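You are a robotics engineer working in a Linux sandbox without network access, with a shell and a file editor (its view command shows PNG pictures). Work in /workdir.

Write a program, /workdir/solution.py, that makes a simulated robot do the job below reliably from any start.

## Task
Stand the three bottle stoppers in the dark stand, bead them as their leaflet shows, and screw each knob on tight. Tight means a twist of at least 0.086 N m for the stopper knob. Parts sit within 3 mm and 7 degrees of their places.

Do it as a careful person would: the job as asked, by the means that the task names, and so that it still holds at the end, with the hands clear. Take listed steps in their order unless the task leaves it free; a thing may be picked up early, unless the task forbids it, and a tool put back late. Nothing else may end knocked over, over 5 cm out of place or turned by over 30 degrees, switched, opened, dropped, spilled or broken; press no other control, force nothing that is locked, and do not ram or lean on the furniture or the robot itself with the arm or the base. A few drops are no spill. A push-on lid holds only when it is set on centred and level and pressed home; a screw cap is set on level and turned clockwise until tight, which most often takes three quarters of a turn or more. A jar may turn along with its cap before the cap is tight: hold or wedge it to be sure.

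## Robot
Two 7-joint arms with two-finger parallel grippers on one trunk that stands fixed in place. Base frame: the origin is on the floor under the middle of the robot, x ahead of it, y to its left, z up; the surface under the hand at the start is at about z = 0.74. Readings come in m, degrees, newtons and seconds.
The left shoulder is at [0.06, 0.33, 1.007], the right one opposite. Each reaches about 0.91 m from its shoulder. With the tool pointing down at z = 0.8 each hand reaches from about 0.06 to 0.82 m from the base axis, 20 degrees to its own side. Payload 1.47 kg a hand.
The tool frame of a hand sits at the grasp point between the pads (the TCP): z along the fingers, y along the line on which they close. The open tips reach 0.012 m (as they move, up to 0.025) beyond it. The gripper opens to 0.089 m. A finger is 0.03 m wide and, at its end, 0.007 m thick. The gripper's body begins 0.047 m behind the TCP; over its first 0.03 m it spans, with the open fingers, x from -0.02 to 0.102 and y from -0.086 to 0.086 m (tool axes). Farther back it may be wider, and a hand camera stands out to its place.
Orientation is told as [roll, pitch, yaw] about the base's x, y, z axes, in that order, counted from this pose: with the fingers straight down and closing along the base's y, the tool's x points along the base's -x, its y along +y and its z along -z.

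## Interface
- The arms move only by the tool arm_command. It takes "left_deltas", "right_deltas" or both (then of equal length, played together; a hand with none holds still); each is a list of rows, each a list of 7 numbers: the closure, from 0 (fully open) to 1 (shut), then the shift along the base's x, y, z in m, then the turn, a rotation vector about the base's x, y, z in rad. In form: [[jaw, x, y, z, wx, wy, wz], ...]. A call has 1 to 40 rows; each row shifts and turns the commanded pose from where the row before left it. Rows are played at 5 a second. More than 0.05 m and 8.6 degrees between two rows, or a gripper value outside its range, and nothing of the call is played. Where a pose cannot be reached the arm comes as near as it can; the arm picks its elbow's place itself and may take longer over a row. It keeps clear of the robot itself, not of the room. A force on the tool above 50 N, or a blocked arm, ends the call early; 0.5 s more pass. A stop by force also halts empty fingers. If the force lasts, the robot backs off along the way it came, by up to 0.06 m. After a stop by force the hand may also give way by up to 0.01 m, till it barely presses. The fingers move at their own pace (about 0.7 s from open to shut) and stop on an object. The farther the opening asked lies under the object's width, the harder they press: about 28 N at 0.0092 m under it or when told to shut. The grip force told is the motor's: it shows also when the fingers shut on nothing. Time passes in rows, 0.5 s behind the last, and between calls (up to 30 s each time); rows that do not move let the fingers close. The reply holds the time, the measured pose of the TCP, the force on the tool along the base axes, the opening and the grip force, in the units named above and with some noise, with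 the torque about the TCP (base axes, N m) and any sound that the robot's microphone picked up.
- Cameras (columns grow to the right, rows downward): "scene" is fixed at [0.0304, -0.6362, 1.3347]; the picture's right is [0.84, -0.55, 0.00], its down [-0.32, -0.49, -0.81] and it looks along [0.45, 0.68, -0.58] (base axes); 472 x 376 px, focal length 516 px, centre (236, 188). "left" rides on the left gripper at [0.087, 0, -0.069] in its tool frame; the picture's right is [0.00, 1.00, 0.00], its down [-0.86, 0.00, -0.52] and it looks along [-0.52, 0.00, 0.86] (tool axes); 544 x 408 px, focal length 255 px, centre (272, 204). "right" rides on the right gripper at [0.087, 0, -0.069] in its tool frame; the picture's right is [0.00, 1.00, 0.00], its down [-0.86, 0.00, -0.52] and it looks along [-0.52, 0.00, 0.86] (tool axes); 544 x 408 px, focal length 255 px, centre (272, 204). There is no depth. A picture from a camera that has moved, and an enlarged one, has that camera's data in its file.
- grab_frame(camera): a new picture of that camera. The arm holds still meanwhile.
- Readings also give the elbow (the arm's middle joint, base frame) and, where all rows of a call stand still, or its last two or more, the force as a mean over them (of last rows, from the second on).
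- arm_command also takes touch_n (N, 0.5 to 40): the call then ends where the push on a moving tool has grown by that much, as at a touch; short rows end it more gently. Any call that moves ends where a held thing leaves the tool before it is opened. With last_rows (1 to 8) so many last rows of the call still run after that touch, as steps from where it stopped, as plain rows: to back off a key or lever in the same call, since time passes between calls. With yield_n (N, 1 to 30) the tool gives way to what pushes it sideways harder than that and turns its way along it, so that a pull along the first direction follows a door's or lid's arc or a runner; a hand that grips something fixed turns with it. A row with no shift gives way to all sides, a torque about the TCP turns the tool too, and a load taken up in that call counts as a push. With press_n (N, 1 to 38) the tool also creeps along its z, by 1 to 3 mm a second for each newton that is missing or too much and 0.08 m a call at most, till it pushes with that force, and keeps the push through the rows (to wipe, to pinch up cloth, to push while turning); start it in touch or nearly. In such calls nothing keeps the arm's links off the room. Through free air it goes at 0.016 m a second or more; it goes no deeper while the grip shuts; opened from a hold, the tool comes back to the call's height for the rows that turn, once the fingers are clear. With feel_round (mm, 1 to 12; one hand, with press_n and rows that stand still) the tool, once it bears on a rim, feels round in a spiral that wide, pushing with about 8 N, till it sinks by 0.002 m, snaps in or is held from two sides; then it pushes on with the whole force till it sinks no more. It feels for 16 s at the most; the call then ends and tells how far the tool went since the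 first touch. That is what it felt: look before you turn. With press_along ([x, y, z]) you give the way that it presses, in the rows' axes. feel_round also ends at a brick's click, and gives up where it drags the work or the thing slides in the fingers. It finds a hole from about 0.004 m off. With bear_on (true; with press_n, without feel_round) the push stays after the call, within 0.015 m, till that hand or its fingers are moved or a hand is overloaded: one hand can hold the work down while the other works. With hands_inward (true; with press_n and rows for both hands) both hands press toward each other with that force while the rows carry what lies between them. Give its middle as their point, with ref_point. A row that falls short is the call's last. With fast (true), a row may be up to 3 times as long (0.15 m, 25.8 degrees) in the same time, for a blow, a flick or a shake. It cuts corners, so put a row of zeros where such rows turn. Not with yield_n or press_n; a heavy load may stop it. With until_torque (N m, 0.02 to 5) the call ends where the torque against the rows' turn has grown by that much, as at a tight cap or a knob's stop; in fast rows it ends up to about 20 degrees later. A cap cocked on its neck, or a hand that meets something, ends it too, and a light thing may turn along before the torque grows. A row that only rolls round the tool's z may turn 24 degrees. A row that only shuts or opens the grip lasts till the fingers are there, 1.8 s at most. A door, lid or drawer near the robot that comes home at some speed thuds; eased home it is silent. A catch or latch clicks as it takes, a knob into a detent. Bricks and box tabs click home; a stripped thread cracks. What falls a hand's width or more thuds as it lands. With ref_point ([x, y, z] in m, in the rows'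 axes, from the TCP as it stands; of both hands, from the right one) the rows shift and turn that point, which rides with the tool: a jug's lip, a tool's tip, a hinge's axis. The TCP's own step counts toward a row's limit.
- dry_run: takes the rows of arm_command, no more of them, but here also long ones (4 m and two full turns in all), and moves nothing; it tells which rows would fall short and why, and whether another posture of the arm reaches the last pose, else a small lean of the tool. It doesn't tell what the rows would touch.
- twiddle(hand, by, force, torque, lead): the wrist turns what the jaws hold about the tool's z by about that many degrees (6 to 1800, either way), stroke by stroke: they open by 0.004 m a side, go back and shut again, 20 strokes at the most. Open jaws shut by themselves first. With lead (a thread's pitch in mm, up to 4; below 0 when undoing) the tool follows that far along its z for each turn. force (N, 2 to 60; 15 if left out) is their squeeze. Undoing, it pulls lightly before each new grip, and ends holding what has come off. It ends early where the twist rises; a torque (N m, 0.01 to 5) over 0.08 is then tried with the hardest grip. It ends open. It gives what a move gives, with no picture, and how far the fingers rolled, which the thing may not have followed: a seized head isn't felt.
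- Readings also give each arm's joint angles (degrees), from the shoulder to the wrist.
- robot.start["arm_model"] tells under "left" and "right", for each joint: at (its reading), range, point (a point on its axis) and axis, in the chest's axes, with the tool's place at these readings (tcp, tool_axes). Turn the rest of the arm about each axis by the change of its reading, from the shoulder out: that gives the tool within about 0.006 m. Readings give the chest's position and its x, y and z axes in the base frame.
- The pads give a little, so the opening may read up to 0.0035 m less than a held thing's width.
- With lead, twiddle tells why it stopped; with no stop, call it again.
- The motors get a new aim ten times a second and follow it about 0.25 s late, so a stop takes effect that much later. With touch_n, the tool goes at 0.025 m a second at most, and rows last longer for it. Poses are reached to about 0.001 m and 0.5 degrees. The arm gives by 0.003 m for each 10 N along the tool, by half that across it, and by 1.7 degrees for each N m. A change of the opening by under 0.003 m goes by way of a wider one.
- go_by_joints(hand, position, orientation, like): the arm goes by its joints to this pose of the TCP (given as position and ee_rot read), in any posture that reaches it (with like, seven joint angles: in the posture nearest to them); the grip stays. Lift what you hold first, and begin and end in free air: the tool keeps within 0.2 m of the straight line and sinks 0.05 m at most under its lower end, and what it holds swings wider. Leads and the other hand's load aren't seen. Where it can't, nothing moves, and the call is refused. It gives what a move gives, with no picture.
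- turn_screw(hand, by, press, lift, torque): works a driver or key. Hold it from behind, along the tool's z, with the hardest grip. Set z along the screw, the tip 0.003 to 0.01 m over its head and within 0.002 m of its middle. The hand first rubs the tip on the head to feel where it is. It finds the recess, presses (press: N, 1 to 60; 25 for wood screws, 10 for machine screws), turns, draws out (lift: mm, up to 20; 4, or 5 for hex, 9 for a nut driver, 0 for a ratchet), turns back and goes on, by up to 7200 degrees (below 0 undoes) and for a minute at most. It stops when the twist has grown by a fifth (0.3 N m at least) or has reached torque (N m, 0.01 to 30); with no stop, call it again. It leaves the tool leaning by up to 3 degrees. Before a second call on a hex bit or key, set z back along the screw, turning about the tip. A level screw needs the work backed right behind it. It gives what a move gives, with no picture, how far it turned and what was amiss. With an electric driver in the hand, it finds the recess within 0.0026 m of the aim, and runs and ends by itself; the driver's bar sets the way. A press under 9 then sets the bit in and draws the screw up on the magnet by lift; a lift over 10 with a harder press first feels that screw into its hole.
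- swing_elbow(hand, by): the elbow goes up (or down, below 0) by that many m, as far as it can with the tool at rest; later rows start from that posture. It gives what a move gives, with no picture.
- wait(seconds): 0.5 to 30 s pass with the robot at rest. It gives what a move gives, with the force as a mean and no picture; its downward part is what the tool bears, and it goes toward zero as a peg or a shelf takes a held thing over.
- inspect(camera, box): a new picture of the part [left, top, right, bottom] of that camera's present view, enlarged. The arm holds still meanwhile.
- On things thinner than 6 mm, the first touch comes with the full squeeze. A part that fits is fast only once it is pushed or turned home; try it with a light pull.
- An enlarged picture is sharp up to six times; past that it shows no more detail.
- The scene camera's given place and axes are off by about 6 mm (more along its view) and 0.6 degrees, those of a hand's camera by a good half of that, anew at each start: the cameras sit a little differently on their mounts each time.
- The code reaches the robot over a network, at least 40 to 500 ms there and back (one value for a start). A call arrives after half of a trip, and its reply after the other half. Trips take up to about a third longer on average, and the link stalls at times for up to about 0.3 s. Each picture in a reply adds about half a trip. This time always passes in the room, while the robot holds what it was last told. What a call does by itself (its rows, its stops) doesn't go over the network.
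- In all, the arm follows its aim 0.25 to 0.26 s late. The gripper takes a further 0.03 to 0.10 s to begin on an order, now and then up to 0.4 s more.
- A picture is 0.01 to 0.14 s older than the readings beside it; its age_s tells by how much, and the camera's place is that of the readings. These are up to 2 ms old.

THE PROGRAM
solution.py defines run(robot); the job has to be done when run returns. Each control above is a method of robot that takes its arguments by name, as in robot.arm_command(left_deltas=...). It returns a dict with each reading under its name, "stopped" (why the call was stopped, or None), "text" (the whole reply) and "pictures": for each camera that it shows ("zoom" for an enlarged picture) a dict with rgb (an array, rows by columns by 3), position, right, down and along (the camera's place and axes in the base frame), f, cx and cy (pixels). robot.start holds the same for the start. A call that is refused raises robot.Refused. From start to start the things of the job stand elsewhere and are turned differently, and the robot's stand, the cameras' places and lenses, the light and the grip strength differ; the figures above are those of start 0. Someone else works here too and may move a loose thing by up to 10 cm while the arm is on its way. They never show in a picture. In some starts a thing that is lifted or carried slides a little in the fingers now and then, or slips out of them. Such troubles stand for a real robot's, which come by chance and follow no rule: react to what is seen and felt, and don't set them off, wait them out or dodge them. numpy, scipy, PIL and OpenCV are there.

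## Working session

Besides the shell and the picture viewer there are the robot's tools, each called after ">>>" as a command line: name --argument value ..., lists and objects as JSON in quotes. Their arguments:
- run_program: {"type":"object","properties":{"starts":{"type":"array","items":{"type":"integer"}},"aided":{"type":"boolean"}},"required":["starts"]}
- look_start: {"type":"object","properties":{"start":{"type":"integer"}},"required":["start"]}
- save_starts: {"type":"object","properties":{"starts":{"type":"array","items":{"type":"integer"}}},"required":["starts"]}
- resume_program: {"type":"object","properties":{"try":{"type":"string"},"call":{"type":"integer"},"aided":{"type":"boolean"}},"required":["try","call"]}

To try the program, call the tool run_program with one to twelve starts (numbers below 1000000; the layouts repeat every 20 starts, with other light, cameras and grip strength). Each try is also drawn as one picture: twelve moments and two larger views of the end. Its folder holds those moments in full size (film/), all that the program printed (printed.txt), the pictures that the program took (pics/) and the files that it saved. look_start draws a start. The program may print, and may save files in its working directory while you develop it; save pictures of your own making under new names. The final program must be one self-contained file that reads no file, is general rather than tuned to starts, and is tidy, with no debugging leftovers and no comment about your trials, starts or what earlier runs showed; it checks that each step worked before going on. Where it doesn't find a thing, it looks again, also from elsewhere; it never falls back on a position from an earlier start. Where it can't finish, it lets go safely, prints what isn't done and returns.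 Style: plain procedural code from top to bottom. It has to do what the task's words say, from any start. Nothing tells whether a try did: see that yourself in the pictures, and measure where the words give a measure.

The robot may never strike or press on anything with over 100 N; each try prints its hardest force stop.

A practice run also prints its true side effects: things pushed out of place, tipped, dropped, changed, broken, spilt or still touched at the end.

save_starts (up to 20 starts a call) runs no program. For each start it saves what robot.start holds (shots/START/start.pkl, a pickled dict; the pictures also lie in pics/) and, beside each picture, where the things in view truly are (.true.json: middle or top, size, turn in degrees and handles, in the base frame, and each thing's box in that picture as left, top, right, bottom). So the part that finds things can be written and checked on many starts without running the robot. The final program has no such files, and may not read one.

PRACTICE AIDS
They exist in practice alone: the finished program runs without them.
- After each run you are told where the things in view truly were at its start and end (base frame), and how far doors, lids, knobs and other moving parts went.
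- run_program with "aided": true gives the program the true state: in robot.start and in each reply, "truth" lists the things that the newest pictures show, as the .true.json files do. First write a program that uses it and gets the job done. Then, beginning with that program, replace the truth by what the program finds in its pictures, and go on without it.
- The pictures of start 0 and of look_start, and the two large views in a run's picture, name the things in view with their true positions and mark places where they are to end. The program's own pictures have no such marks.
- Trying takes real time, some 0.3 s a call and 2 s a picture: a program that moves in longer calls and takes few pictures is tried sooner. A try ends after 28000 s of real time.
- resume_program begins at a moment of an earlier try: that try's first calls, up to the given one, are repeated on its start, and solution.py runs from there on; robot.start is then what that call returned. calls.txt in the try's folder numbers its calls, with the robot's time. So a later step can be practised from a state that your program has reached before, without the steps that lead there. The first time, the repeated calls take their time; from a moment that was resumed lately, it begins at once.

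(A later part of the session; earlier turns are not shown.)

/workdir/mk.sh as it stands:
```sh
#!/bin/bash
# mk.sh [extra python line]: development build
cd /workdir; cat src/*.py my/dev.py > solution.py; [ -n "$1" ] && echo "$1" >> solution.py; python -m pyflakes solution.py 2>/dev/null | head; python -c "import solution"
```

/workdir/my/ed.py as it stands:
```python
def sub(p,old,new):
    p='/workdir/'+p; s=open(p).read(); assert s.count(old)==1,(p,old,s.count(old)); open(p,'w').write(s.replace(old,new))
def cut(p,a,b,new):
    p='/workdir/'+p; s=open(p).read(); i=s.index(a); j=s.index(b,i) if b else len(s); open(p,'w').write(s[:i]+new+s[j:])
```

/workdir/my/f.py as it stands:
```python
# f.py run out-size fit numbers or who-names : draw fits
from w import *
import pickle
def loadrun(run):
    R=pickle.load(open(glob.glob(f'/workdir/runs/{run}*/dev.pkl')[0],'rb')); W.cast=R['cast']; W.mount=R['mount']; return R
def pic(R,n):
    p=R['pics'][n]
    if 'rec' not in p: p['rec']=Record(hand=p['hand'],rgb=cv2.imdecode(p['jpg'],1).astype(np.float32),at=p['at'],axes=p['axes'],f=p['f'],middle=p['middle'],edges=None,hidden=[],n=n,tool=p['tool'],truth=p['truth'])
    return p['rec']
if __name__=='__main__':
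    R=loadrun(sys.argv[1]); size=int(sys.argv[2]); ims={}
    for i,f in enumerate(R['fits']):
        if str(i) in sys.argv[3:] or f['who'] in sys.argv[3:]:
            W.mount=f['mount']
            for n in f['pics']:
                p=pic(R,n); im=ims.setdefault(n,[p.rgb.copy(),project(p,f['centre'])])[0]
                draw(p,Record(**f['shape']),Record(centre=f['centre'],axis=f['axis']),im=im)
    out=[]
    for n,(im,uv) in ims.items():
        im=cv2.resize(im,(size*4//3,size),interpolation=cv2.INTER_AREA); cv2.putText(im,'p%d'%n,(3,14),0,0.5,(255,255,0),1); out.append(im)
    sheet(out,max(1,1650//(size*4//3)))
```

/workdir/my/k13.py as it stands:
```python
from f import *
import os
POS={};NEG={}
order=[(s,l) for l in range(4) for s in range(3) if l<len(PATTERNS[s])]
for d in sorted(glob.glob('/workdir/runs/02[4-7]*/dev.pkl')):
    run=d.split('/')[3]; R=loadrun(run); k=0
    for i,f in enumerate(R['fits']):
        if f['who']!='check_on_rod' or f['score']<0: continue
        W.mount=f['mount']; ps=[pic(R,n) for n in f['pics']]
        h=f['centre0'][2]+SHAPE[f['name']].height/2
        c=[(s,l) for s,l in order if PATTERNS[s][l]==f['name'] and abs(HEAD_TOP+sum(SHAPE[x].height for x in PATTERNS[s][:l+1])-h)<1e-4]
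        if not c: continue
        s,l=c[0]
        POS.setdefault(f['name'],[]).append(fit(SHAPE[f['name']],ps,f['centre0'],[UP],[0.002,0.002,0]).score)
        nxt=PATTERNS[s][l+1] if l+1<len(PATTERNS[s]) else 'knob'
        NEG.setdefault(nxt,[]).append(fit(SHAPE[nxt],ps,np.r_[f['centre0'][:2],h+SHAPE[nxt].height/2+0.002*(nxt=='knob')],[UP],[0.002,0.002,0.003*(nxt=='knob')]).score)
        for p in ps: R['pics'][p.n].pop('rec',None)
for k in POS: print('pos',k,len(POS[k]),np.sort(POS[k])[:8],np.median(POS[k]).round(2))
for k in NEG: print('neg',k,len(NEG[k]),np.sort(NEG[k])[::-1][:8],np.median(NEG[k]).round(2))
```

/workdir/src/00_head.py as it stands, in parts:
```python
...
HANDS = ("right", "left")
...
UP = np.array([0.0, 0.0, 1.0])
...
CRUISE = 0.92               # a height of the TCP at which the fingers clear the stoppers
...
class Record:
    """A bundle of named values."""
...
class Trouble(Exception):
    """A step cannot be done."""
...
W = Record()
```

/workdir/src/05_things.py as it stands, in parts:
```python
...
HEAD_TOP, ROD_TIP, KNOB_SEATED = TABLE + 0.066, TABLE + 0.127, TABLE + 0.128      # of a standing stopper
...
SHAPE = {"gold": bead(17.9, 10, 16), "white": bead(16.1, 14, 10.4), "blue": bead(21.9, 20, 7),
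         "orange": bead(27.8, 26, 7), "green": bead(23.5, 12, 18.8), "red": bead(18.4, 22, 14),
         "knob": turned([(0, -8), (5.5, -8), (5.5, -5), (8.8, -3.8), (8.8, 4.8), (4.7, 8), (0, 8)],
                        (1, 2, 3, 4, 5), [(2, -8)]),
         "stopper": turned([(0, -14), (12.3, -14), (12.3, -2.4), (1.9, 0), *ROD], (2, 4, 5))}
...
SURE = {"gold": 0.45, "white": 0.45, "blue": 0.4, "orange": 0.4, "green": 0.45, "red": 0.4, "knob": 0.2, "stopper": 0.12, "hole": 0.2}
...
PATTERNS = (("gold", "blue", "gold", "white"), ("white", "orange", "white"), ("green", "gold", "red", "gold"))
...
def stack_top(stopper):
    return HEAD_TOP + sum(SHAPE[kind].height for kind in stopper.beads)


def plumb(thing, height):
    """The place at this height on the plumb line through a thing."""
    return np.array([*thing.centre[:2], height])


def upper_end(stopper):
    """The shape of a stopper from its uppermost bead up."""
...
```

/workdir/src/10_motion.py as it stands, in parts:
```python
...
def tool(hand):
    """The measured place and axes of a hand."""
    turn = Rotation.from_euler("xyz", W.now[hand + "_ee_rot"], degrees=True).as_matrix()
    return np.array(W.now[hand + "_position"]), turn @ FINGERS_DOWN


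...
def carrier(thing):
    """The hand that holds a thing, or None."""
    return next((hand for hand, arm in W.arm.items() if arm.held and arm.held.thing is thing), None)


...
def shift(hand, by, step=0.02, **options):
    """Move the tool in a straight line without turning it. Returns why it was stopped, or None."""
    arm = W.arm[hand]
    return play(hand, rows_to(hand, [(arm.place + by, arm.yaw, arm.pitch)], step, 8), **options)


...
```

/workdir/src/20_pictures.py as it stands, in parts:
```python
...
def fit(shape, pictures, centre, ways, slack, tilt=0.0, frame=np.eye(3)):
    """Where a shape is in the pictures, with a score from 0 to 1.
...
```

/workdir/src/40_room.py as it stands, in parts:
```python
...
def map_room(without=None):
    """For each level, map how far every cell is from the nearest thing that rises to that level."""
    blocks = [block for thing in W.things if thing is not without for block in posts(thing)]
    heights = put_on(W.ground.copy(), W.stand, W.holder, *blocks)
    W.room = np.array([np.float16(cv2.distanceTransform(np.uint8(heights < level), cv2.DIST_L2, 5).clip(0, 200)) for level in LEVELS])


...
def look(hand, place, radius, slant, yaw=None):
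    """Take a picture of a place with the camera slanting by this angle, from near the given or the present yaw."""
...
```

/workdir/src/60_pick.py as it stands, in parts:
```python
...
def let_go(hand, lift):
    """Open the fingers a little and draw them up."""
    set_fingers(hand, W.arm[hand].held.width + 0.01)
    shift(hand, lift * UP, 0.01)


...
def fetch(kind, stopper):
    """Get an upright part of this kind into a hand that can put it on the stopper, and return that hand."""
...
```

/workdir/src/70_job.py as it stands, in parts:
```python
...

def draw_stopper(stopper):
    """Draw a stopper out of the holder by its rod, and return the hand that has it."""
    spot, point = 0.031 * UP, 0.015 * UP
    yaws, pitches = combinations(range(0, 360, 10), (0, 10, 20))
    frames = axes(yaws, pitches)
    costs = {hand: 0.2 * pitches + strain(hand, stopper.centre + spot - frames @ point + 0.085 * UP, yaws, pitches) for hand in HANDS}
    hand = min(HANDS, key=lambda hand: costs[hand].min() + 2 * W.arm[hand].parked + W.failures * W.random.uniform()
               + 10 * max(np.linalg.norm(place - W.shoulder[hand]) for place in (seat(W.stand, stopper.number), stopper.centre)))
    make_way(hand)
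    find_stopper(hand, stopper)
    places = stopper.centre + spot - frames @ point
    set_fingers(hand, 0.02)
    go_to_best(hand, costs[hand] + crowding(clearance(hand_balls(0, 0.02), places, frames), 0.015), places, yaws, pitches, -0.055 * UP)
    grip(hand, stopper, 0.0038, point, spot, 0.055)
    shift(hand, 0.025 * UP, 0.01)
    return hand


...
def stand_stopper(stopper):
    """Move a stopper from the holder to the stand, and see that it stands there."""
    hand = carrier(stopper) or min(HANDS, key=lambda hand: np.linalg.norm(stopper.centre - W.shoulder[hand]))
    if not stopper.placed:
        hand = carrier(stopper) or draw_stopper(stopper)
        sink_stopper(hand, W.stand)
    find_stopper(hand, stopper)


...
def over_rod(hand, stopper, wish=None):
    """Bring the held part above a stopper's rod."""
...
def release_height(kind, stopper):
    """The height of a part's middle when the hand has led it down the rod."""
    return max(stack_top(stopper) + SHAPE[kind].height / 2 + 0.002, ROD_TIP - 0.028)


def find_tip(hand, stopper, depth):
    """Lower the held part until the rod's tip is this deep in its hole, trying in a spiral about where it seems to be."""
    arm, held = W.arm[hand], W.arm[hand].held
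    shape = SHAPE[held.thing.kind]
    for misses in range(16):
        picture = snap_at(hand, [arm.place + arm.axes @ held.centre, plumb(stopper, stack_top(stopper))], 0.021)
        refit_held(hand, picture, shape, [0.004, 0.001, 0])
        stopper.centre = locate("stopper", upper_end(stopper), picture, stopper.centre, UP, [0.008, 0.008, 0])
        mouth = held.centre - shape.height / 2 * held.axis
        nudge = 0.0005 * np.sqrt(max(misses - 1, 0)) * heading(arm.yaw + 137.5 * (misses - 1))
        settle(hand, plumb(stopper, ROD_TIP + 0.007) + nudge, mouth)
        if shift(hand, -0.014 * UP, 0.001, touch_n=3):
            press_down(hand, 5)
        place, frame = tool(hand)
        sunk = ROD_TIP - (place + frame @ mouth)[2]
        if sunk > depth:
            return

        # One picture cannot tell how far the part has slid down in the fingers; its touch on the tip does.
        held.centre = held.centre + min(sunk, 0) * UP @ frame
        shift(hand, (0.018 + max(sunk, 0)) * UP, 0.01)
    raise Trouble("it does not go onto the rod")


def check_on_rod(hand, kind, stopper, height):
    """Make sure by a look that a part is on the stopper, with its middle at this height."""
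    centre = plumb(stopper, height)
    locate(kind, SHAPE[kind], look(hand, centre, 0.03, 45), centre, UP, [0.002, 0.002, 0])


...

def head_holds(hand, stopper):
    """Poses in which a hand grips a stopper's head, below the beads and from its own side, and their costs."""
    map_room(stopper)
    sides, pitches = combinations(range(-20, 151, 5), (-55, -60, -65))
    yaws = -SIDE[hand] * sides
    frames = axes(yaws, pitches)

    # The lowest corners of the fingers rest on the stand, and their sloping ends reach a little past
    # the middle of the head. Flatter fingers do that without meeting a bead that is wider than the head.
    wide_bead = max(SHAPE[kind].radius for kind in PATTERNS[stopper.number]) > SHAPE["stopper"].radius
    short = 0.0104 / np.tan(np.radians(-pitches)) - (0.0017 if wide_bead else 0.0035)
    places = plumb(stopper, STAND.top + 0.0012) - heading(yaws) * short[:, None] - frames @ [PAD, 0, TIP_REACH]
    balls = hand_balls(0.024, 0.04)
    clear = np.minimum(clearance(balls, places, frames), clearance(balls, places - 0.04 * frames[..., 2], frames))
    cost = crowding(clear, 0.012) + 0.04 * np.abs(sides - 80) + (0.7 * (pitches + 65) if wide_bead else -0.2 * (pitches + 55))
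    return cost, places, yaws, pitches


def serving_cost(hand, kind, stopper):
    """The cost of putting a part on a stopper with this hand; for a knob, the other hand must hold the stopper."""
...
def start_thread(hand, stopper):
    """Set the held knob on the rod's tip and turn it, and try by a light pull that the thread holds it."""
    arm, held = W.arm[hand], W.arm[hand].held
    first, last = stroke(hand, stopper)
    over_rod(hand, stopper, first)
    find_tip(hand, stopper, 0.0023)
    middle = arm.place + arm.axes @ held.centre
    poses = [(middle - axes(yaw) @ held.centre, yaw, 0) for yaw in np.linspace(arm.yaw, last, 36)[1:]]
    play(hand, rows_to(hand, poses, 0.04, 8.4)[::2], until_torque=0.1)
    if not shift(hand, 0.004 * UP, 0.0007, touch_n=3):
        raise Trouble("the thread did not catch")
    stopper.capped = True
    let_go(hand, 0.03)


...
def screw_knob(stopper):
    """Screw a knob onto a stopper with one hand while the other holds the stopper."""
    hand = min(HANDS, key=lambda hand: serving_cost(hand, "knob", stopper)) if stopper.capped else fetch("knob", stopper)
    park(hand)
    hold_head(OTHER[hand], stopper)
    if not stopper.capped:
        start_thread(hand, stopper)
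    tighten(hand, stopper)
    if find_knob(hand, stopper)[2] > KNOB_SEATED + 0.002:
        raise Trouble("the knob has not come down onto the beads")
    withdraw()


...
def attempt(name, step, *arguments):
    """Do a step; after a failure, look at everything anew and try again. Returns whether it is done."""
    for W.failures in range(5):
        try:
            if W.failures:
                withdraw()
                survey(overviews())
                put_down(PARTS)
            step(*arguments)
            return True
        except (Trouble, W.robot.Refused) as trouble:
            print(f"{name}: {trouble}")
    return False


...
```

```bash
cd /workdir/my && cat > e1.py <<'E'
from ed import *
J='src/70_job.py'
sub(J,'''    hand = carrier(stopper) or min(HANDS, key=lambda hand: np.linalg.norm(stopper.centre - W.shoulder[hand]))
''','''    hand = nearer_hand(stopper)
''')
sub(J,'''def draw_stopper(stopper):''','''def nearer_hand(thing):
    return min(HANDS, key=lambda hand: np.linalg.norm(thing.centre - W.shoulder[hand]))


def draw_stopper(stopper):''')
sub(J,"if shift(hand, -0.014 * UP, 0.001, touch_n=3):","if shift(hand, -(depth + 0.011) * UP, 0.001, touch_n=3):")
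sub(J,'''        # One picture cannot tell how far the part has slid down in the fingers; its touch on the tip does.
        held.centre = held.centre + min(sunk, 0) * UP @ frame
''','''        # One picture cannot tell how far the part has slid up or down in the fingers; its touch on the tip does.
        if not 0 < sunk < 0.0012:
            held.centre = held.centre + np.clip(sunk, -0.005, 0.005) * UP @ frame
''')
cut(J,'def check_on_rod','def head_holds','''def on_rod(hand, stopper, kind):
    """Whether the next part, of this kind, is seen on a stopper. One view will do if it is clear; else three decide."""
    play_up = 0.003 * (kind == "knob")
    centre, slack = plumb(stopper, stack_top(stopper) + SHAPE[kind].height / 2 + play_up), [0.005, 0.005, play_up]
    map_room(stopper)
    pictures = [look(hand, centre, 0.03, 45)]
    if fit(SHAPE[kind], pictures, centre, [UP], slack).score > 0.6 * SURE[kind]:
        return True
    yaw = W.arm[hand].yaw
    pictures += [look(hand, centre, 0.03, 45, yaw + turn) for turn in (100, -100)]
    return fit(SHAPE[kind], pictures, centre, [UP], slack).score > SURE[kind] / 3


def thread_bead(stopper, kind):
    """Put the next bead on a stopper, unless a try that seemed to fail has left it there."""
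    if not (W.failures and on_rod(nearer_hand(stopper), stopper, kind)):
        hand = fetch(kind, stopper)
        held = W.arm[hand].held
        over_rod(hand, stopper)
        find_tip(hand, stopper, 0.009)
        place, frame = tool(hand)
        shift(hand, min(release_height(kind, stopper) - (place + frame @ held.centre)[2], 0) * UP, 0.004, touch_n=4)
        let_go(hand, CRUISE - tool(hand)[0][2])
        if not on_rod(hand, stopper, kind):
            raise Trouble("it has not stayed on the rod")
    stopper.beads.append(kind)


''')
sub(J,"shift(hand, 0.004 * UP, 0.0007, touch_n=3)","shift(hand, 0.009 * UP, 0.0007, touch_n=3)")
sub(J,'''    hand = min(HANDS, key=lambda hand: serving_cost(hand, "knob", stopper)) if''','''    if W.failures:
        stopper.capped = on_rod(nearer_hand(stopper), stopper, "knob")
    hand = min(HANDS, key=lambda hand: serving_cost(hand, "knob", stopper)) if''')
E
python e1.py; sed -i 's/\[0.002,0.002,0.003\*(nxt=="knob")\]/X/; s/\[0.002,0.002,/[0.005,0.005,/g; s/h+SHAPE\[nxt\].height\/2+0.002/h+SHAPE[nxt].height\/2+0.003/' k13.py; timeout 570 python k13.py
```

```text
pos gold 66 [0.41 0.47 0.49 0.53 0.56 0.56 0.59 0.6 ] 0.68
pos white 60 [0.27 0.28 0.33 0.34 0.34 0.35 0.37 0.38] 0.46
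pos green 18 [0.44 0.5  0.51 0.53 0.55 0.56 0.57 0.58] 0.59
pos blue 18 [0.22 0.26 0.3  0.33 0.34 0.35 0.35 0.37] 0.38
pos orange 22 [0.23 0.29 0.34 0.34 0.4  0.41 0.42 0.42] 0.43
pos red 17 [0.32 0.35 0.44 0.47 0.47 0.49 0.49 0.5 ] 0.51
neg blue 18 [ 0.11  0.05  0.05  0.03  0.01  0.   -0.01 -0.02] -0.03
neg orange 22 [0.05 0.04 0.03 0.03 0.02 0.02 0.02 0.02] 0.0
neg gold 53 [0.23 0.22 0.21 0.21 0.2  0.2  0.19 0.19] 0.01
neg white 39 [0.31 0.08 0.05 0.04 0.04 0.03 0.03 0.03] -0.02
neg red 17 [0.07 0.04 0.04 0.02 0.02 0.02 0.02 0.01] -0.0
neg knob 52 [ 0.08  0.07  0.05  0.02  0.02  0.01  0.   -0.  ] -0.05
```

```bash
cd /workdir/my && cat > k14.py <<'E'
from f import *
import os
POS={};NEG={}
order=[(s,l) for l in range(4) for s in range(3) if l<len(PATTERNS[s])]
rng=np.random.default_rng(0)
for d in sorted(glob.glob('/workdir/runs/02[4-7]*/dev.pkl')):
    run=d.split('/')[3]; R=loadrun(run); k=0
    for i,f in enumerate(R['fits']):
        if f['who']!='check_on_rod' or f['score']<0: continue
        W.mount=f['mount']; ps=[pic(R,n) for n in f['pics']]
        h=f['centre0'][2]+SHAPE[f['name']].height/2
        c=[(s,l) for s,l in order if PATTERNS[s][l]==f['name'] and abs(HEAD_TOP+sum(SHAPE[x].height for x in PATTERNS[s][:l+1])-h)<1e-4]
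        if not c: continue
        s,l=c[0]; at=np.r_[f['centre0'][:2]+rng.uniform(-.002,.002,2),HEAD_TOP]
        sc=lambda n,cap=False: fit(upper_end(Record(beads=list(PATTERNS[s][:n]),capped=cap)),ps,at,[UP],[0.006,0.006,0]).score
        last=l+1==len(PATTERNS[s])
        a,b,c=sc(l),sc(l+1),sc(l+1,True) if last else sc(l+2)
        POS.setdefault((s,l,f['name']),[]).append(b/max(a,.01))
        NEG.setdefault((s,l+1,'knob' if last else PATTERNS[s][l+1]),[]).append(c/b)
        for p in ps: R['pics'][p.n].pop('rec',None)
for k in sorted(POS): print('pos',k,len(POS[k]),np.sort(POS[k])[:6],np.median(POS[k]).round(2))
for k in sorted(NEG): print('neg',k,len(NEG[k]),np.sort(NEG[k])[::-1][:6],np.median(NEG[k]).round(2))
E
timeout 570 python k14.py
```

```text
pos (0, 0, 'gold') 18 [0.85 1.05 1.06 1.06 1.1  1.1 ] 1.22
pos (0, 1, 'blue') 18 [1.34 1.42 1.47 1.61 1.63 1.64] 1.71
pos (0, 2, 'gold') 17 [2.11 2.51 2.51 2.61 2.62 3.02] 3.23
pos (1, 0, 'white') 22 [0.62 0.73 0.78 0.8  0.81 0.95] 1.04
pos (1, 1, 'orange') 22 [2.81 2.9  3.07 3.6  4.1  4.26] 5.26
pos (1, 2, 'white') 38 [1.51 1.59 1.63 1.72 1.8  1.8 ] 2.52
pos (2, 0, 'green') 18 [1.11 1.19 1.22 1.29 1.3  1.39] 1.45
pos (2, 1, 'gold') 17 [1.05 1.15 1.26 1.27 1.29 1.37] 1.42
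pos (2, 2, 'red') 17 [1.35 1.42 1.51 1.53 1.64 1.72] 2.08
pos (2, 3, 'gold') 14 [2.4  2.95 3.01 3.11 3.36 3.43] 3.48
neg (0, 1, 'blue') 18 [0.45 0.39 0.29 0.19 0.18 0.16] 0.1
neg (0, 2, 'gold') 18 [0.46 0.45 0.43 0.41 0.39 0.34] 0.26
neg (0, 3, 'white') 17 [0.91 0.8  0.72 0.11 0.07 0.04] 0.03
neg (1, 1, 'orange') 22 [-0.01 -0.02 -0.04 -0.12 -0.13 -0.19] -0.26
neg (1, 2, 'white') 22 [ 0.1   0.04  0.01 -0.02 -0.07 -0.09] -0.14
neg (1, 3, 'knob') 38 [0.39 0.35 0.34 0.33 0.31 0.31] 0.23
neg (2, 1, 'gold') 18 [0.86 0.75 0.69 0.68 0.67 0.64] 0.58
neg (2, 2, 'red') 17 [0.37 0.33 0.33 0.32 0.32 0.29] 0.21
neg (2, 3, 'gold') 17 [ 0.09  0.04 -0.01 -0.04 -0.06 -0.08] -0.18
neg (2, 4, 'knob') 14 [0.38 0.34 0.32 0.31 0.31 0.31] 0.29
```

```bash
cd /workdir/my && cat > e1.py <<'E'
from ed import *
J='src/70_job.py'
cut(J,'def on_rod','def thread_bead','''def on_rod(hand, stopper, kind):
    """Whether the next part, of this kind, is seen on a stopper. Three views decide where there is any doubt."""
    thread = 0.003 * (kind == "knob")
    centre = plumb(stopper, stack_top(stopper) + SHAPE[kind].height / 2 + thread)
    map_room(stopper)
    pictures = [look(hand, centre, 0.03, 45)]
    if not W.failures and fit(SHAPE[kind], pictures, centre, [UP], [0.002, 0.002, thread]).score > 0.6 * SURE[kind]:
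        return True
    yaw = W.arm[hand].yaw
    pictures += [look(hand, centre, 0.03, 45, yaw + turn) for turn in (100, -100)]
    return fit(SHAPE[kind], pictures, centre, [UP], [0.005, 0.005, thread + 0.001]).score > 0.4 * SURE[kind]


''')
E
python e1.py; cd ..; ./mk.sh
```

```text
(no output)
```

>>> run_program --starts '[180,181,183,184,185,191,193,195,199,186]' --aided true

```text
start 180: the program ran to its end; ended at 1943 s after 1040 calls; force stops 0; side effects: none; picture: runs/028_start180/film.png
truly, at the start (base frame, m): dark stopper stand middle [0.391, -0.024, 0.766], turned -98.0 degrees; bottle stopper middle [0.486, 0.039, 0.807], turned -94.0 degrees; gold disc bead middle [0.302, 0.132, 0.745], turned -10.0 degrees; blue ball bead middle [0.333, -0.27, 0.75], turned 160.0 degrees; gold disc bead middle [0.427, 0.276, 0.754], turned 28.0 degrees; white ball bead middle [0.442, -0.264, 0.747], turned -90.0 degrees; bottle stopper middle [0.482, -0.013, 0.807], turned -94.0 degrees; white ball bead middle [0.312, -0.085, 0.747], turned 117.0 degrees; orange ball bead middle [0.552, -0.178, 0.753], turned 108.0 degrees; white ball bead middle [0.26, 0.085, 0.747], turned 79.0 degrees; bottle stopper middle [0.479, -0.065, 0.807], turned -94.0 degrees; green ring bead middle [0.297, -0.006, 0.746], turned -90.0 degrees; gold disc bead middle [0.3, 0.2, 0.745], turned -123.0 degrees; red barrel bead middle [0.422, -0.192, 0.76], turned 138.0 degrees; gold disc bead middle [0.24, 0.04, 0.745], turned 37.0 degrees; stopper knob middle [0.573, -0.064, 0.748], turned 5.0 degrees
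truly, at the end (base frame, m): dark stopper stand middle [0.389, -0.025, 0.766], turned -97.0 degrees; bottle stopper middle [0.396, 0.032, 0.807], turned -96.0 degrees; gold disc bead middle [0.396, 0.032, 0.811], turned -99.0 degrees; blue ball bead middle [0.396, 0.032, 0.826], turned 162.0 degrees; gold disc bead middle [0.382, -0.082, 0.823], turned 17.0 degrees; bottle stopper middle [0.389, -0.025, 0.807], turned -102.0 degrees; white ball bead middle [0.389, -0.025, 0.853], turned 102.0 degrees; orange ball bead middle [0.389, -0.026, 0.833], turned 101.0 degrees; white ball bead middle [0.388, -0.025, 0.813], turned 93.0 degrees; bottle stopper middle [0.382, -0.083, 0.807], turned -93.0 degrees; green ring bead middle [0.382, -0.082, 0.812], turned -92.0 degrees; gold disc bead middle [0.382, -0.082, 0.855], turned -117.0 degrees; red barrel bead middle [0.382, -0.082, 0.839], turned 136.0 degrees; gold disc bead middle [0.396, 0.032, 0.841], turned 34.0 degrees; stopper knob middle [0.396, 0.032, 0.868], turned 105.0 degrees; stopper knob middle [0.382, -0.083, 0.868], turned 146.0 degrees
gold bead on stopper 1: it slipped out of the fingers
time 1942.5 calls 1040 real 4448 MB 324

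start 181: the program ran to its end; ended at 1606 s after 1057 calls; force stops 0; side effects: none; picture: runs/028_start181/film.png
truly, at the start (base frame, m): dark stopper stand middle [0.405, -0.043, 0.766], turned -91.0 degrees; bottle stopper middle [0.495, -0.003, 0.807], turned -76.0 degrees; gold disc bead middle [0.631, 0.187, 0.745], turned -48.0 degrees; blue ball bead middle [0.316, -0.138, 0.75], turned -25.0 degrees; gold disc bead middle [0.271, 0.002, 0.745], turned 85.0 degrees; white ball bead middle [0.293, -0.321, 0.747], turned -125.0 degrees; bottle stopper middle [0.507, -0.053, 0.807], turned -76.0 degrees; white ball bead middle [0.502, 0.223, 0.747], turned 70.0 degrees; orange ball bead middle [0.533, -0.18, 0.753], turned -44.0 degrees; white ball bead middle [0.227, 0.062, 0.747], turned -133.0 degrees; bottle stopper middle [0.52, -0.103, 0.807], turned -76.0 degrees; green ring bead middle [0.429, -0.331, 0.746], turned -130.0 degrees; gold disc bead middle [0.314, -0.033, 0.745], turned -84.0 degrees; red barrel bead middle [0.401, -0.144, 0.751], turned 138.0 degrees; gold disc bead middle [0.521, -0.23, 0.745], turned -58.0 degrees; stopper knob middle [0.334, -0.321, 0.748], turned 37.0 degrees
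truly, at the end (base frame, m): dark stopper stand middle [0.403, -0.042, 0.766], turned -91.0 degrees; bottle stopper middle [0.403, 0.016, 0.807], turned -76.0 degrees; gold disc bead middle [0.401, -0.099, 0.855], turned -99.0 degrees; blue ball bead middle [0.402, 0.016, 0.826], turned -38.0 degrees; white ball bead middle [0.402, -0.042, 0.813], turned -122.0 degrees; bottle stopper middle [0.402, -0.042, 0.807], turned -76.0 degrees; white ball bead middle [0.402, 0.016, 0.853], turned 70.0 degrees; orange ball bead middle [0.402, -0.042, 0.833], turned -75.0 degrees; bottle stopper middle [0.401, -0.1, 0.807], turned -72.0 degrees; green ring bead middle [0.402, -0.1, 0.812], turned -127.0 degrees; gold disc bead middle [0.401, -0.099, 0.823], turned -113.0 degrees; red barrel bead middle [0.401, -0.099, 0.839], turned -167.0 degrees; gold disc bead middle [0.403, 0.016, 0.811], turned -72.0 degrees; stopper knob middle [0.403, 0.016, 0.868], turned -92.0 degrees; stopper knob middle [0.401, -0.1, 0.868], turned -111.0 degrees; stopper knob middle [0.402, -0.042, 0.868], turned -89.0 degrees
blue bead on stopper 1: the blue is not where it should be
gold bead on stopper 3: it slipped out of the fingers
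time 1606.2 calls 1057 real 3777 MB 338

start 183: the program ran to its end; ended at 1734 s after 1154 calls; force stops 0; side effects: none; picture: runs/028_start183/film.png
truly, at the start (base frame, m): dark stopper stand middle [0.414, 0.0, 0.766], turned -34.0 degrees; bottle stopper middle [0.605, 0.023, 0.807], turned -80.0 degrees; gold disc bead middle [0.507, 0.184, 0.754], turned -13.0 degrees; blue ball bead middle [0.612, 0.135, 0.75], turned -21.0 degrees; gold disc bead middle [0.543, 0.081, 0.745], turned 133.0 degrees; white ball bead middle [0.555, -0.182, 0.747], turned 67.0 degrees; bottle stopper middle [0.614, -0.028, 0.807], turned -80.0 degrees; white ball bead middle [0.654, 0.268, 0.747], turned -68.0 degrees; orange ball bead middle [0.34, -0.226, 0.762], turned 104.0 degrees; white ball bead middle [0.548, 0.018, 0.747], turned 97.0 degrees; bottle stopper middle [0.623, -0.079, 0.807], turned -80.0 degrees; green ring bead middle [0.339, -0.115, 0.751], turned -166.0 degrees; gold disc bead middle [0.398, 0.111, 0.745], turned -88.0 degrees; red barrel bead middle [0.394, -0.058, 0.75], turned 19.0 degrees; gold disc bead middle [0.415, -0.274, 0.745], turned 73.0 degrees; stopper knob middle [0.655, -0.167, 0.748], turned 64.0 degrees
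truly, at the end (base frame, m): dark stopper stand middle [0.415, 0.0, 0.766], turned -34.0 degrees; bottle stopper middle [0.367, 0.033, 0.807], turned -78.0 degrees; gold disc bead middle [0.464, -0.033, 0.855], turned -22.0 degrees; blue ball bead middle [0.368, 0.032, 0.826], turned -27.0 degrees; gold disc bead middle [0.368, 0.032, 0.841], turned -161.0 degrees; bottle stopper middle [0.415, 0.0, 0.807], turned -81.0 degrees; white ball bead middle [0.415, 0.0, 0.853], turned -80.0 degrees; orange ball bead middle [0.415, 0.0, 0.833], turned 93.0 degrees; white ball bead middle [0.368, 0.032, 0.853], turned 93.0 degrees; bottle stopper middle [0.464, -0.033, 0.807], turned -87.0 degrees; green ring bead middle [0.464, -0.032, 0.812], turned -67.0 degrees; gold disc bead middle [0.368, 0.032, 0.811], turned -107.0 degrees; red barrel bead middle [0.464, -0.033, 0.839], turned 79.0 degrees; gold disc bead middle [0.464, -0.033, 0.823], turned 86.0 degrees; stopper knob middle [0.367, 0.033, 0.868], turned 84.0 degrees; stopper knob middle [0.415, 0.0, 0.868], turned -46.0 degrees
time 1733.8 calls 1154 real 4154 MB 330

start 184: the program ran to its end; ended at 1949 s after 1005 calls; force stops 0; side effects: none; picture: runs/028_start184/film.png
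truly, at the start (base frame, m): dark stopper stand middle [0.38, 0.034, 0.766], turned 91.0 degrees; bottle stopper middle [0.495, 0.115, 0.807], turned -87.0 degrees; gold disc bead middle [0.416, 0.218, 0.754], turned -172.0 degrees; blue ball bead middle [0.525, -0.094, 0.75], turned -122.0 degrees; gold disc bead middle [0.256, 0.246, 0.745], turned 83.0 degrees; white ball bead middle [0.467, -0.123, 0.756], turned -48.0 degrees; bottle stopper middle [0.497, 0.063, 0.807], turned -87.0 degrees; white ball bead middle [0.221, -0.105, 0.747], turned 175.0 degrees; orange ball bead middle [0.568, -0.211, 0.753], turned -84.0 degrees; white ball bead middle [0.436, 0.182, 0.756], turned 56.0 degrees; bottle stopper middle [0.5, 0.011, 0.807], turned -87.0 degrees; green ring bead middle [0.308, 0.027, 0.746], turned 43.0 degrees; gold disc bead middle [0.257, 0.032, 0.745], turned 158.0 degrees; red barrel bead middle [0.235, -0.064, 0.751], turned 56.0 degrees; gold disc bead middle [0.413, -0.103, 0.754], turned 97.0 degrees; stopper knob middle [0.293, -0.022, 0.748], turned 153.0 degrees
truly, at the end (base frame, m): dark stopper stand middle [0.377, 0.031, 0.766], turned 92.0 degrees; bottle stopper middle [0.375, 0.089, 0.807], turned -92.0 degrees; gold disc bead middle [0.375, 0.089, 0.841], turned -178.0 degrees; blue ball bead middle [0.375, 0.089, 0.826], turned -133.0 degrees; gold disc bead middle [0.379, -0.027, 0.855], turned 89.0 degrees; white ball bead middle [0.377, 0.031, 0.813], turned -53.0 degrees; bottle stopper middle [0.377, 0.031, 0.807], turned -88.0 degrees; white ball bead middle [0.377, 0.03, 0.853], turned 178.0 degrees; orange ball bead middle [0.377, 0.03, 0.833], turned -16.0 degrees; white ball bead middle [0.375, 0.089, 0.853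], turned 83.0 degrees; bottle stopper middle [0.379, -0.027, 0.807], turned -82.0 degrees; green ring bead middle [0.379, -0.027, 0.812], turned 51.0 degrees; gold disc bead middle [0.379, -0.027, 0.823], turned 164.0 degrees; red barrel bead middle [0.379, -0.027, 0.839], turned 60.0 degrees; gold disc bead middle [0.375, 0.089, 0.811], turned 97.0 degrees; stopper knob middle [0.377, 0.031, 0.868], turned 5.0 degrees
time 1948.4 calls 1005 real 4427 MB 315

start 185: the program ran to its end; ended at 1722 s after 1070 calls; force stops 0; side effects: none; picture: runs/028_start185/film.png
truly, at the start (base frame, m): dark stopper stand middle [0.459, -0.057, 0.766], turned -93.0 degrees; bottle stopper middle [0.553, -0.018, 0.807], turned -69.0 degrees; gold disc bead middle [0.315, 0.024, 0.745], turned -62.0 degrees; blue ball bead middle [0.577, -0.215, 0.75], turned -142.0 degrees; gold disc bead middle [0.35, 0.163, 0.754], turned -73.0 degrees; white ball bead middle [0.277, -0.332, 0.747], turned 134.0 degrees; bottle stopper middle [0.572, -0.066, 0.807], turned -69.0 degrees; white ball bead middle [0.635, 0.055, 0.747], turned -179.0 degrees; orange ball bead middle [0.362, -0.016, 0.753], turned -130.0 degrees; white ball bead middle [0.5, 0.231, 0.747], turned -25.0 degrees; bottle stopper middle [0.591, -0.115, 0.807], turned -69.0 degrees; green ring bead middle [0.431, -0.267, 0.755], turned 11.0 degrees; gold disc bead middle [0.358, -0.116, 0.745], turned -134.0 degrees; red barrel bead middle [0.277, -0.214, 0.751], turned -43.0 degrees; gold disc bead middle [0.26, -0.147, 0.745], turned 176.0 degrees; stopper knob middle [0.332, -0.304, 0.748], turned 52.0 degrees
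truly, at the end (base frame, m): dark stopper stand middle [0.455, -0.059, 0.766], turned -92.0 degrees; bottle stopper middle [0.457, 0.0, 0.807], turned -73.0 degrees; gold disc bead middle [0.453, -0.117, 0.855], turned -59.0 degrees; blue ball bead middle [0.457, 0.0, 0.826], turned -136.0 degrees; gold disc bead middle [0.453, -0.117, 0.823], turned -109.0 degrees; white ball bead middle [0.455, -0.058, 0.813], turned 125.0 degrees; bottle stopper middle [0.455, -0.059, 0.807], turned -72.0 degrees; white ball bead middle [0.455, -0.058, 0.853], turned 178.0 degrees; orange ball bead middle [0.454, -0.059, 0.833], turned -112.0 degrees; white ball bead middle [0.457, -0.001, 0.853], turned -22.0 degrees; bottle stopper middle [0.453, -0.117, 0.807], turned -70.0 degrees; green ring bead middle [0.453, -0.117, 0.812], turned 12.0 degrees; gold disc bead middle [0.457, -0.001, 0.811], turned -131.0 degrees; red barrel bead middle [0.453, -0.117, 0.839], turned -41.0 degrees; gold disc bead middle [0.457, -0.001, 0.841], turned 174.0 degrees; stopper knob middle [0.453, -0.117, 0.868], turned 123.0 degrees
time 1722.4 calls 1070 real 4368 MB 330

start 191: the program ran to its end; ended at 2173 s after 1115 calls; force stops 0; side effects: none; picture: runs/028_start191/film.png
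truly, at the start (base frame, m): dark stopper stand middle [0.448, 0.061, 0.766], turned -90.0 degrees; bottle stopper middle [0.575, 0.109, 0.807], turned -89.0 degrees; gold disc bead middle [0.338, 0.066, 0.745], turned 166.0 degrees; blue ball bead middle [0.568, -0.192, 0.75], turned 20.0 degrees; white ball bead middle [0.552, -0.053, 0.747], turned 168.0 degrees; bottle stopper middle [0.576, 0.057, 0.807], turned -89.0 degrees; white ball bead middle [0.56, 0.204, 0.747], turned 173.0 degrees; orange ball bead middle [0.329, 0.012, 0.753], turned 121.0 degrees; white ball bead middle [0.267, 0.214, 0.747], turned -136.0 degrees; bottle stopper middle [0.577, 0.005, 0.807], turned -89.0 degrees; green ring bead middle [0.578, -0.1, 0.746], turned 132.0 degrees; gold disc bead middle [0.31, 0.267, 0.754], turned 95.0 degrees; red barrel bead middle [0.382, 0.053, 0.751], turned 99.0 degrees; gold disc bead middle [0.446, -0.075, 0.745], turned -161.0 degrees; stopper knob middle [0.336, -0.145, 0.757], turned 77.0 degrees; stopper knob middle [0.572, 0.248, 0.748], turned 42.0 degrees
truly, at the end (base frame, m): dark stopper stand middle [0.446, 0.059, 0.766], turned -89.0 degrees; bottle stopper middle [0.445, 0.117, 0.807], turned -90.0 degrees; gold disc bead middle [0.448, 0.001, 0.823], turned -176.0 degrees; blue ball bead middle [0.445, 0.116, 0.826], turned 17.0 degrees; gold disc bead middle [0.445, 0.116, 0.841], turned -99.0 degrees; white ball bead middle [0.447, 0.059, 0.853], turned -148.0 degrees; bottle stopper middle [0.446, 0.059, 0.807], turned -81.0 degrees; white ball bead middle [0.446, 0.059, 0.813], turned -178.0 degrees; orange ball bead middle [0.446, 0.059, 0.833], turned 137.0 degrees; white ball bead middle [0.445, 0.116, 0.853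], turned -139.0 degrees; bottle stopper middle [0.448, 0.001, 0.807], turned -87.0 degrees; green ring bead middle [0.448, 0.001, 0.812], turned 66.0 degrees; gold disc bead middle [0.444, 0.117, 0.811], turned 97.0 degrees; red barrel bead middle [0.448, 0.001, 0.839], turned 96.0 degrees; gold disc bead middle [0.448, 0.001, 0.855], turned -129.0 degrees; stopper knob middle [0.445, 0.117, 0.868], turned -63.0 degrees
knob on stopper 2: the thread did not catch
time 2172.7 calls 1115 real 5039 MB 390

start 193: the program ran to its end; ended at 2032 s after 1181 calls; force stops 0; side effects: none; picture: runs/028_start193/film.png
truly, at the start (base frame, m): dark stopper stand middle [0.493, 0.033, 0.766], turned -86.0 degrees; bottle stopper middle [0.653, 0.134, 0.807], turned -91.0 degrees; gold disc bead middle [0.587, 0.137, 0.745], turned -105.0 degrees; blue ball bead middle [0.368, -0.018, 0.75], turned -161.0 degrees; gold disc bead middle [0.574, 0.219, 0.754], turned -84.0 degrees; white ball bead middle [0.327, 0.125, 0.747], turned -58.0 degrees; bottle stopper middle [0.652, 0.082, 0.807], turned -91.0 degrees; white ball bead middle [0.651, 0.255, 0.747], turned 90.0 degrees; orange ball bead middle [0.309, -0.026, 0.753], turned 131.0 degrees; white ball bead middle [0.627, 0.296, 0.747], turned -27.0 degrees; bottle stopper middle [0.651, 0.03, 0.807], turned -91.0 degrees; green ring bead middle [0.646, -0.121, 0.746], turned 17.0 degrees; gold disc bead middle [0.514, 0.356, 0.745], turned 178.0 degrees; red barrel bead middle [0.449, -0.209, 0.751], turned -16.0 degrees; gold disc bead middle [0.578, -0.236, 0.745], turned -28.0 degrees; stopper knob middle [0.64, -0.211, 0.748], turned 139.0 degrees
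truly, at the end (base frame, m): dark stopper stand middle [0.49, 0.033, 0.766], turned -87.0 degrees; bottle stopper middle [0.486, 0.09, 0.807], turned -92.0 degrees; gold disc bead middle [0.487, 0.091, 0.811], turned -151.0 degrees; blue ball bead middle [0.486, 0.091, 0.826], turned -156.0 degrees; gold disc bead middle [0.492, -0.025, 0.823], turned -67.0 degrees; white ball bead middle [0.49, 0.032, 0.853], turned -104.0 degrees; bottle stopper middle [0.49, 0.032, 0.807], turned -86.0 degrees; white ball bead middle [0.487, 0.09, 0.853], turned 65.0 degrees; orange ball bead middle [0.49, 0.032, 0.833], turned 134.0 degrees; white ball bead middle [0.491, 0.032, 0.813], turned -37.0 degrees; bottle stopper middle [0.492, -0.025, 0.807], turned -90.0 degrees; green ring bead middle [0.492, -0.025, 0.812], turned -1.0 degrees; gold disc bead middle [0.492, -0.026, 0.855], turned -105.0 degrees; red barrel bead middle [0.492, -0.025, 0.839], turned -62.0 degrees; gold disc bead middle [0.486, 0.091, 0.841], turned -26.0 degrees; stopper knob middle [0.486, 0.09, 0.868], turned -136.0 degrees
white bead on stopper 2: the white is not where it should be
gold bead on stopper 3: it is not where it was seen
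time 2031.7 calls 1181 real 4497 MB 338

start 195: the program ran to its end; ended at 1691 s after 1011 calls; force stops 0; side effects: none; picture: runs/028_start195/film.png
truly, at the start (base frame, m): dark stopper stand middle [0.435, -0.046, 0.766], turned 89.0 degrees; bottle stopper middle [0.574, -0.002, 0.807], turned -99.0 degrees; gold disc bead middle [0.414, 0.231, 0.745], turned 77.0 degrees; blue ball bead middle [0.298, -0.01, 0.75], turned 157.0 degrees; gold disc bead middle [0.498, -0.081, 0.745], turned -143.0 degrees; white ball bead middle [0.507, -0.263, 0.756], turned -149.0 degrees; bottle stopper middle [0.566, -0.054, 0.807], turned -99.0 degrees; white ball bead middle [0.423, -0.169, 0.747], turned 25.0 degrees; orange ball bead middle [0.367, -0.006, 0.753], turned 93.0 degrees; white ball bead middle [0.564, 0.062, 0.747], turned -158.0 degrees; bottle stopper middle [0.558, -0.105, 0.807], turned -99.0 degrees; green ring bead middle [0.278, -0.059, 0.746], turned 83.0 degrees; gold disc bead middle [0.309, 0.2, 0.745], turned 139.0 degrees; red barrel bead middle [0.362, -0.078, 0.751], turned 68.0 degrees; gold disc bead middle [0.577, -0.319, 0.745], turned 148.0 degrees; stopper knob middle [0.485, -0.168, 0.748], turned -146.0 degrees
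truly, at the end (base frame, m): dark stopper stand middle [0.435, -0.045, 0.766], turned 89.0 degrees; bottle stopper middle [0.436, 0.013, 0.807], turned -100.0 degrees; gold disc bead middle [0.436, 0.012, 0.811], turned 82.0 degrees; blue ball bead middle [0.436, 0.013, 0.826], turned 157.0 degrees; gold disc bead middle [0.434, -0.104, 0.855], turned -143.0 degrees; white ball bead middle [0.435, 0.013, 0.853], turned 158.0 degrees; bottle stopper middle [0.435, -0.046, 0.807], turned -104.0 degrees; white ball bead middle [0.436, -0.046, 0.853], turned 50.0 degrees; orange ball bead middle [0.436, -0.046, 0.833], turned 86.0 degrees; white ball bead middle [0.436, -0.046, 0.813], turned 158.0 degrees; bottle stopper middle [0.434, -0.104, 0.807], turned -109.0 degrees; green ring bead middle [0.434, -0.104, 0.812], turned 81.0 degrees; gold disc bead middle [0.436, 0.013, 0.841], turned 142.0 degrees; red barrel bead middle [0.434, -0.104, 0.839], turned 72.0 degrees; gold disc bead middle [0.434, -0.104, 0.823], turned 109.0 degrees; stopper knob middle [0.434, -0.104, 0.868], turned 171.0 degrees
time 1691.1 calls 1011 real 4218 MB 330

start 199: the program ran to its end; ended at 1672 s after 1093 calls; force stops 0; side effects: none; picture: runs/028_start199/film.png
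truly, at the start (base frame, m): dark stopper stand middle [0.452, -0.042, 0.766], turned -96.0 degrees; bottle stopper middle [0.579, -0.009, 0.807], turned -94.0 degrees; gold disc bead middle [0.566, 0.223, 0.745], turned 121.0 degrees; blue ball bead middle [0.451, -0.317, 0.75], turned 172.0 degrees; gold disc bead middle [0.655, 0.059, 0.745], turned -106.0 degrees; white ball bead middle [0.358, -0.312, 0.747], turned 3.0 degrees; bottle stopper middle [0.575, -0.061, 0.807], turned -94.0 degrees; white ball bead middle [0.331, 0.026, 0.747], turned -94.0 degrees; orange ball bead middle [0.336, -0.235, 0.753], turned -17.0 degrees; white ball bead middle [0.382, 0.032, 0.747], turned -160.0 degrees; bottle stopper middle [0.571, -0.113, 0.807], turned -94.0 degrees; green ring bead middle [0.323, -0.132, 0.746], turned 59.0 degrees; gold disc bead middle [0.496, 0.251, 0.745], turned -72.0 degrees; red barrel bead middle [0.339, -0.055, 0.751], turned 28.0 degrees; gold disc bead middle [0.563, -0.261, 0.754], turned 85.0 degrees; stopper knob middle [0.47, -0.164, 0.748], turned 70.0 degrees
truly, at the end (base frame, m): dark stopper stand middle [0.451, -0.046, 0.766], turned -96.0 degrees; bottle stopper middle [0.456, 0.012, 0.807], turned -99.0 degrees; gold disc bead middle [0.444, -0.105, 0.823], turned 129.0 degrees; blue ball bead middle [0.455, 0.011, 0.826], turned 166.0 degrees; gold disc bead middle [0.455, 0.011, 0.811], turned -145.0 degrees; bottle stopper middle [0.451, -0.047, 0.807], turned -96.0 degrees; white ball bead middle [0.455, 0.011, 0.853], turned -97.0 degrees; orange ball bead middle [0.45, -0.047, 0.833], turned 36.0 degrees; white ball bead middle [0.451, -0.047, 0.813], turned -165.0 degrees; bottle stopper middle [0.445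, -0.105, 0.807], turned -91.0 degrees; green ring bead middle [0.445, -0.105, 0.812], turned 74.0 degrees; gold disc bead middle [0.456, 0.011, 0.841], turned -68.0 degrees; red barrel bead middle [0.444, -0.105, 0.839], turned 23.0 degrees; gold disc bead middle [0.444, -0.105, 0.855], turned 78.0 degrees; stopper knob middle [0.451, -0.047, 0.868], turned -56.0 degrees; stopper knob middle [0.456, 0.012, 0.868], turned -34.0 degrees
orange bead on stopper 2: the orange is not where it should be
time 1671.5 calls 1093 real 4000 MB 340

start 186: the program ran to its end; ended at 1695 s after 971 calls; force stops 0; side effects: none; picture: runs/028_start186/film.png
truly, at the start (base frame, m): dark stopper stand middle [0.322, -0.019, 0.766], turned 0.0 degrees; bottle stopper middle [0.467, 0.015, 0.807], turned -82.0 degrees; gold disc bead middle [0.54, 0.126, 0.745], turned 82.0 degrees; blue ball bead middle [0.581, -0.191, 0.75], turned 127.0 degrees; gold disc bead middle [0.398, -0.133, 0.745], turned 57.0 degrees; white ball bead middle [0.365, -0.32, 0.747], turned -144.0 degrees; bottle stopper middle [0.475, -0.037, 0.807], turned -82.0 degrees; white ball bead middle [0.343, 0.065, 0.756], turned -75.0 degrees; orange ball bead middle [0.318, -0.088, 0.753], turned 81.0 degrees; white ball bead middle [0.376, -0.078, 0.747], turned 178.0 degrees; bottle stopper middle [0.482, -0.088, 0.807], turned -82.0 degrees; green ring bead middle [0.559, -0.141, 0.746], turned 135.0 degrees; gold disc bead middle [0.329, 0.12, 0.754], turned 15.0 degrees; red barrel bead middle [0.502, -0.317, 0.751], turned 132.0 degrees; gold disc bead middle [0.223, -0.107, 0.745], turned -112.0 degrees; stopper knob middle [0.306, -0.252, 0.757], turned -177.0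 degrees
truly, at the end (base frame, m): dark stopper stand middle [0.32, -0.019, 0.766], turned 1.0 degrees; bottle stopper middle [0.378, -0.019, 0.807], turned -79.0 degrees; gold disc bead middle [0.378, -0.019, 0.811], turned 93.0 degrees; blue ball bead middle [0.378, -0.02, 0.826], turned 114.0 degrees; gold disc bead middle [0.262, -0.02, 0.823], turned 53.0 degrees; white ball bead middle [0.32, -0.02, 0.813], turned 150.0 degrees; bottle stopper middle [0.32, -0.02, 0.807], turned -78.0 degrees; white ball bead middle [0.378, -0.019, 0.853], turned -57.0 degrees; orange ball bead middle [0.319, -0.02, 0.833], turned 76.0 degrees; white ball bead middle [0.319, -0.02, 0.853], turned 179.0 degrees; bottle stopper middle [0.262, -0.02, 0.807], turned -79.0 degrees; green ring bead middle [0.262, -0.02, 0.812], turned 131.0 degrees; gold disc bead middle [0.378, -0.019, 0.841], turned -49.0 degrees; red barrel bead middle [0.262, -0.02, 0.839], turned 132.0 degrees; gold disc bead middle [0.262, -0.02, 0.855], turned -85.0 degrees; stopper knob middle [0.378, -0.019, 0.868], turned -55.0 degrees
time 1694.8 calls 971 real 3844 MB 315
```

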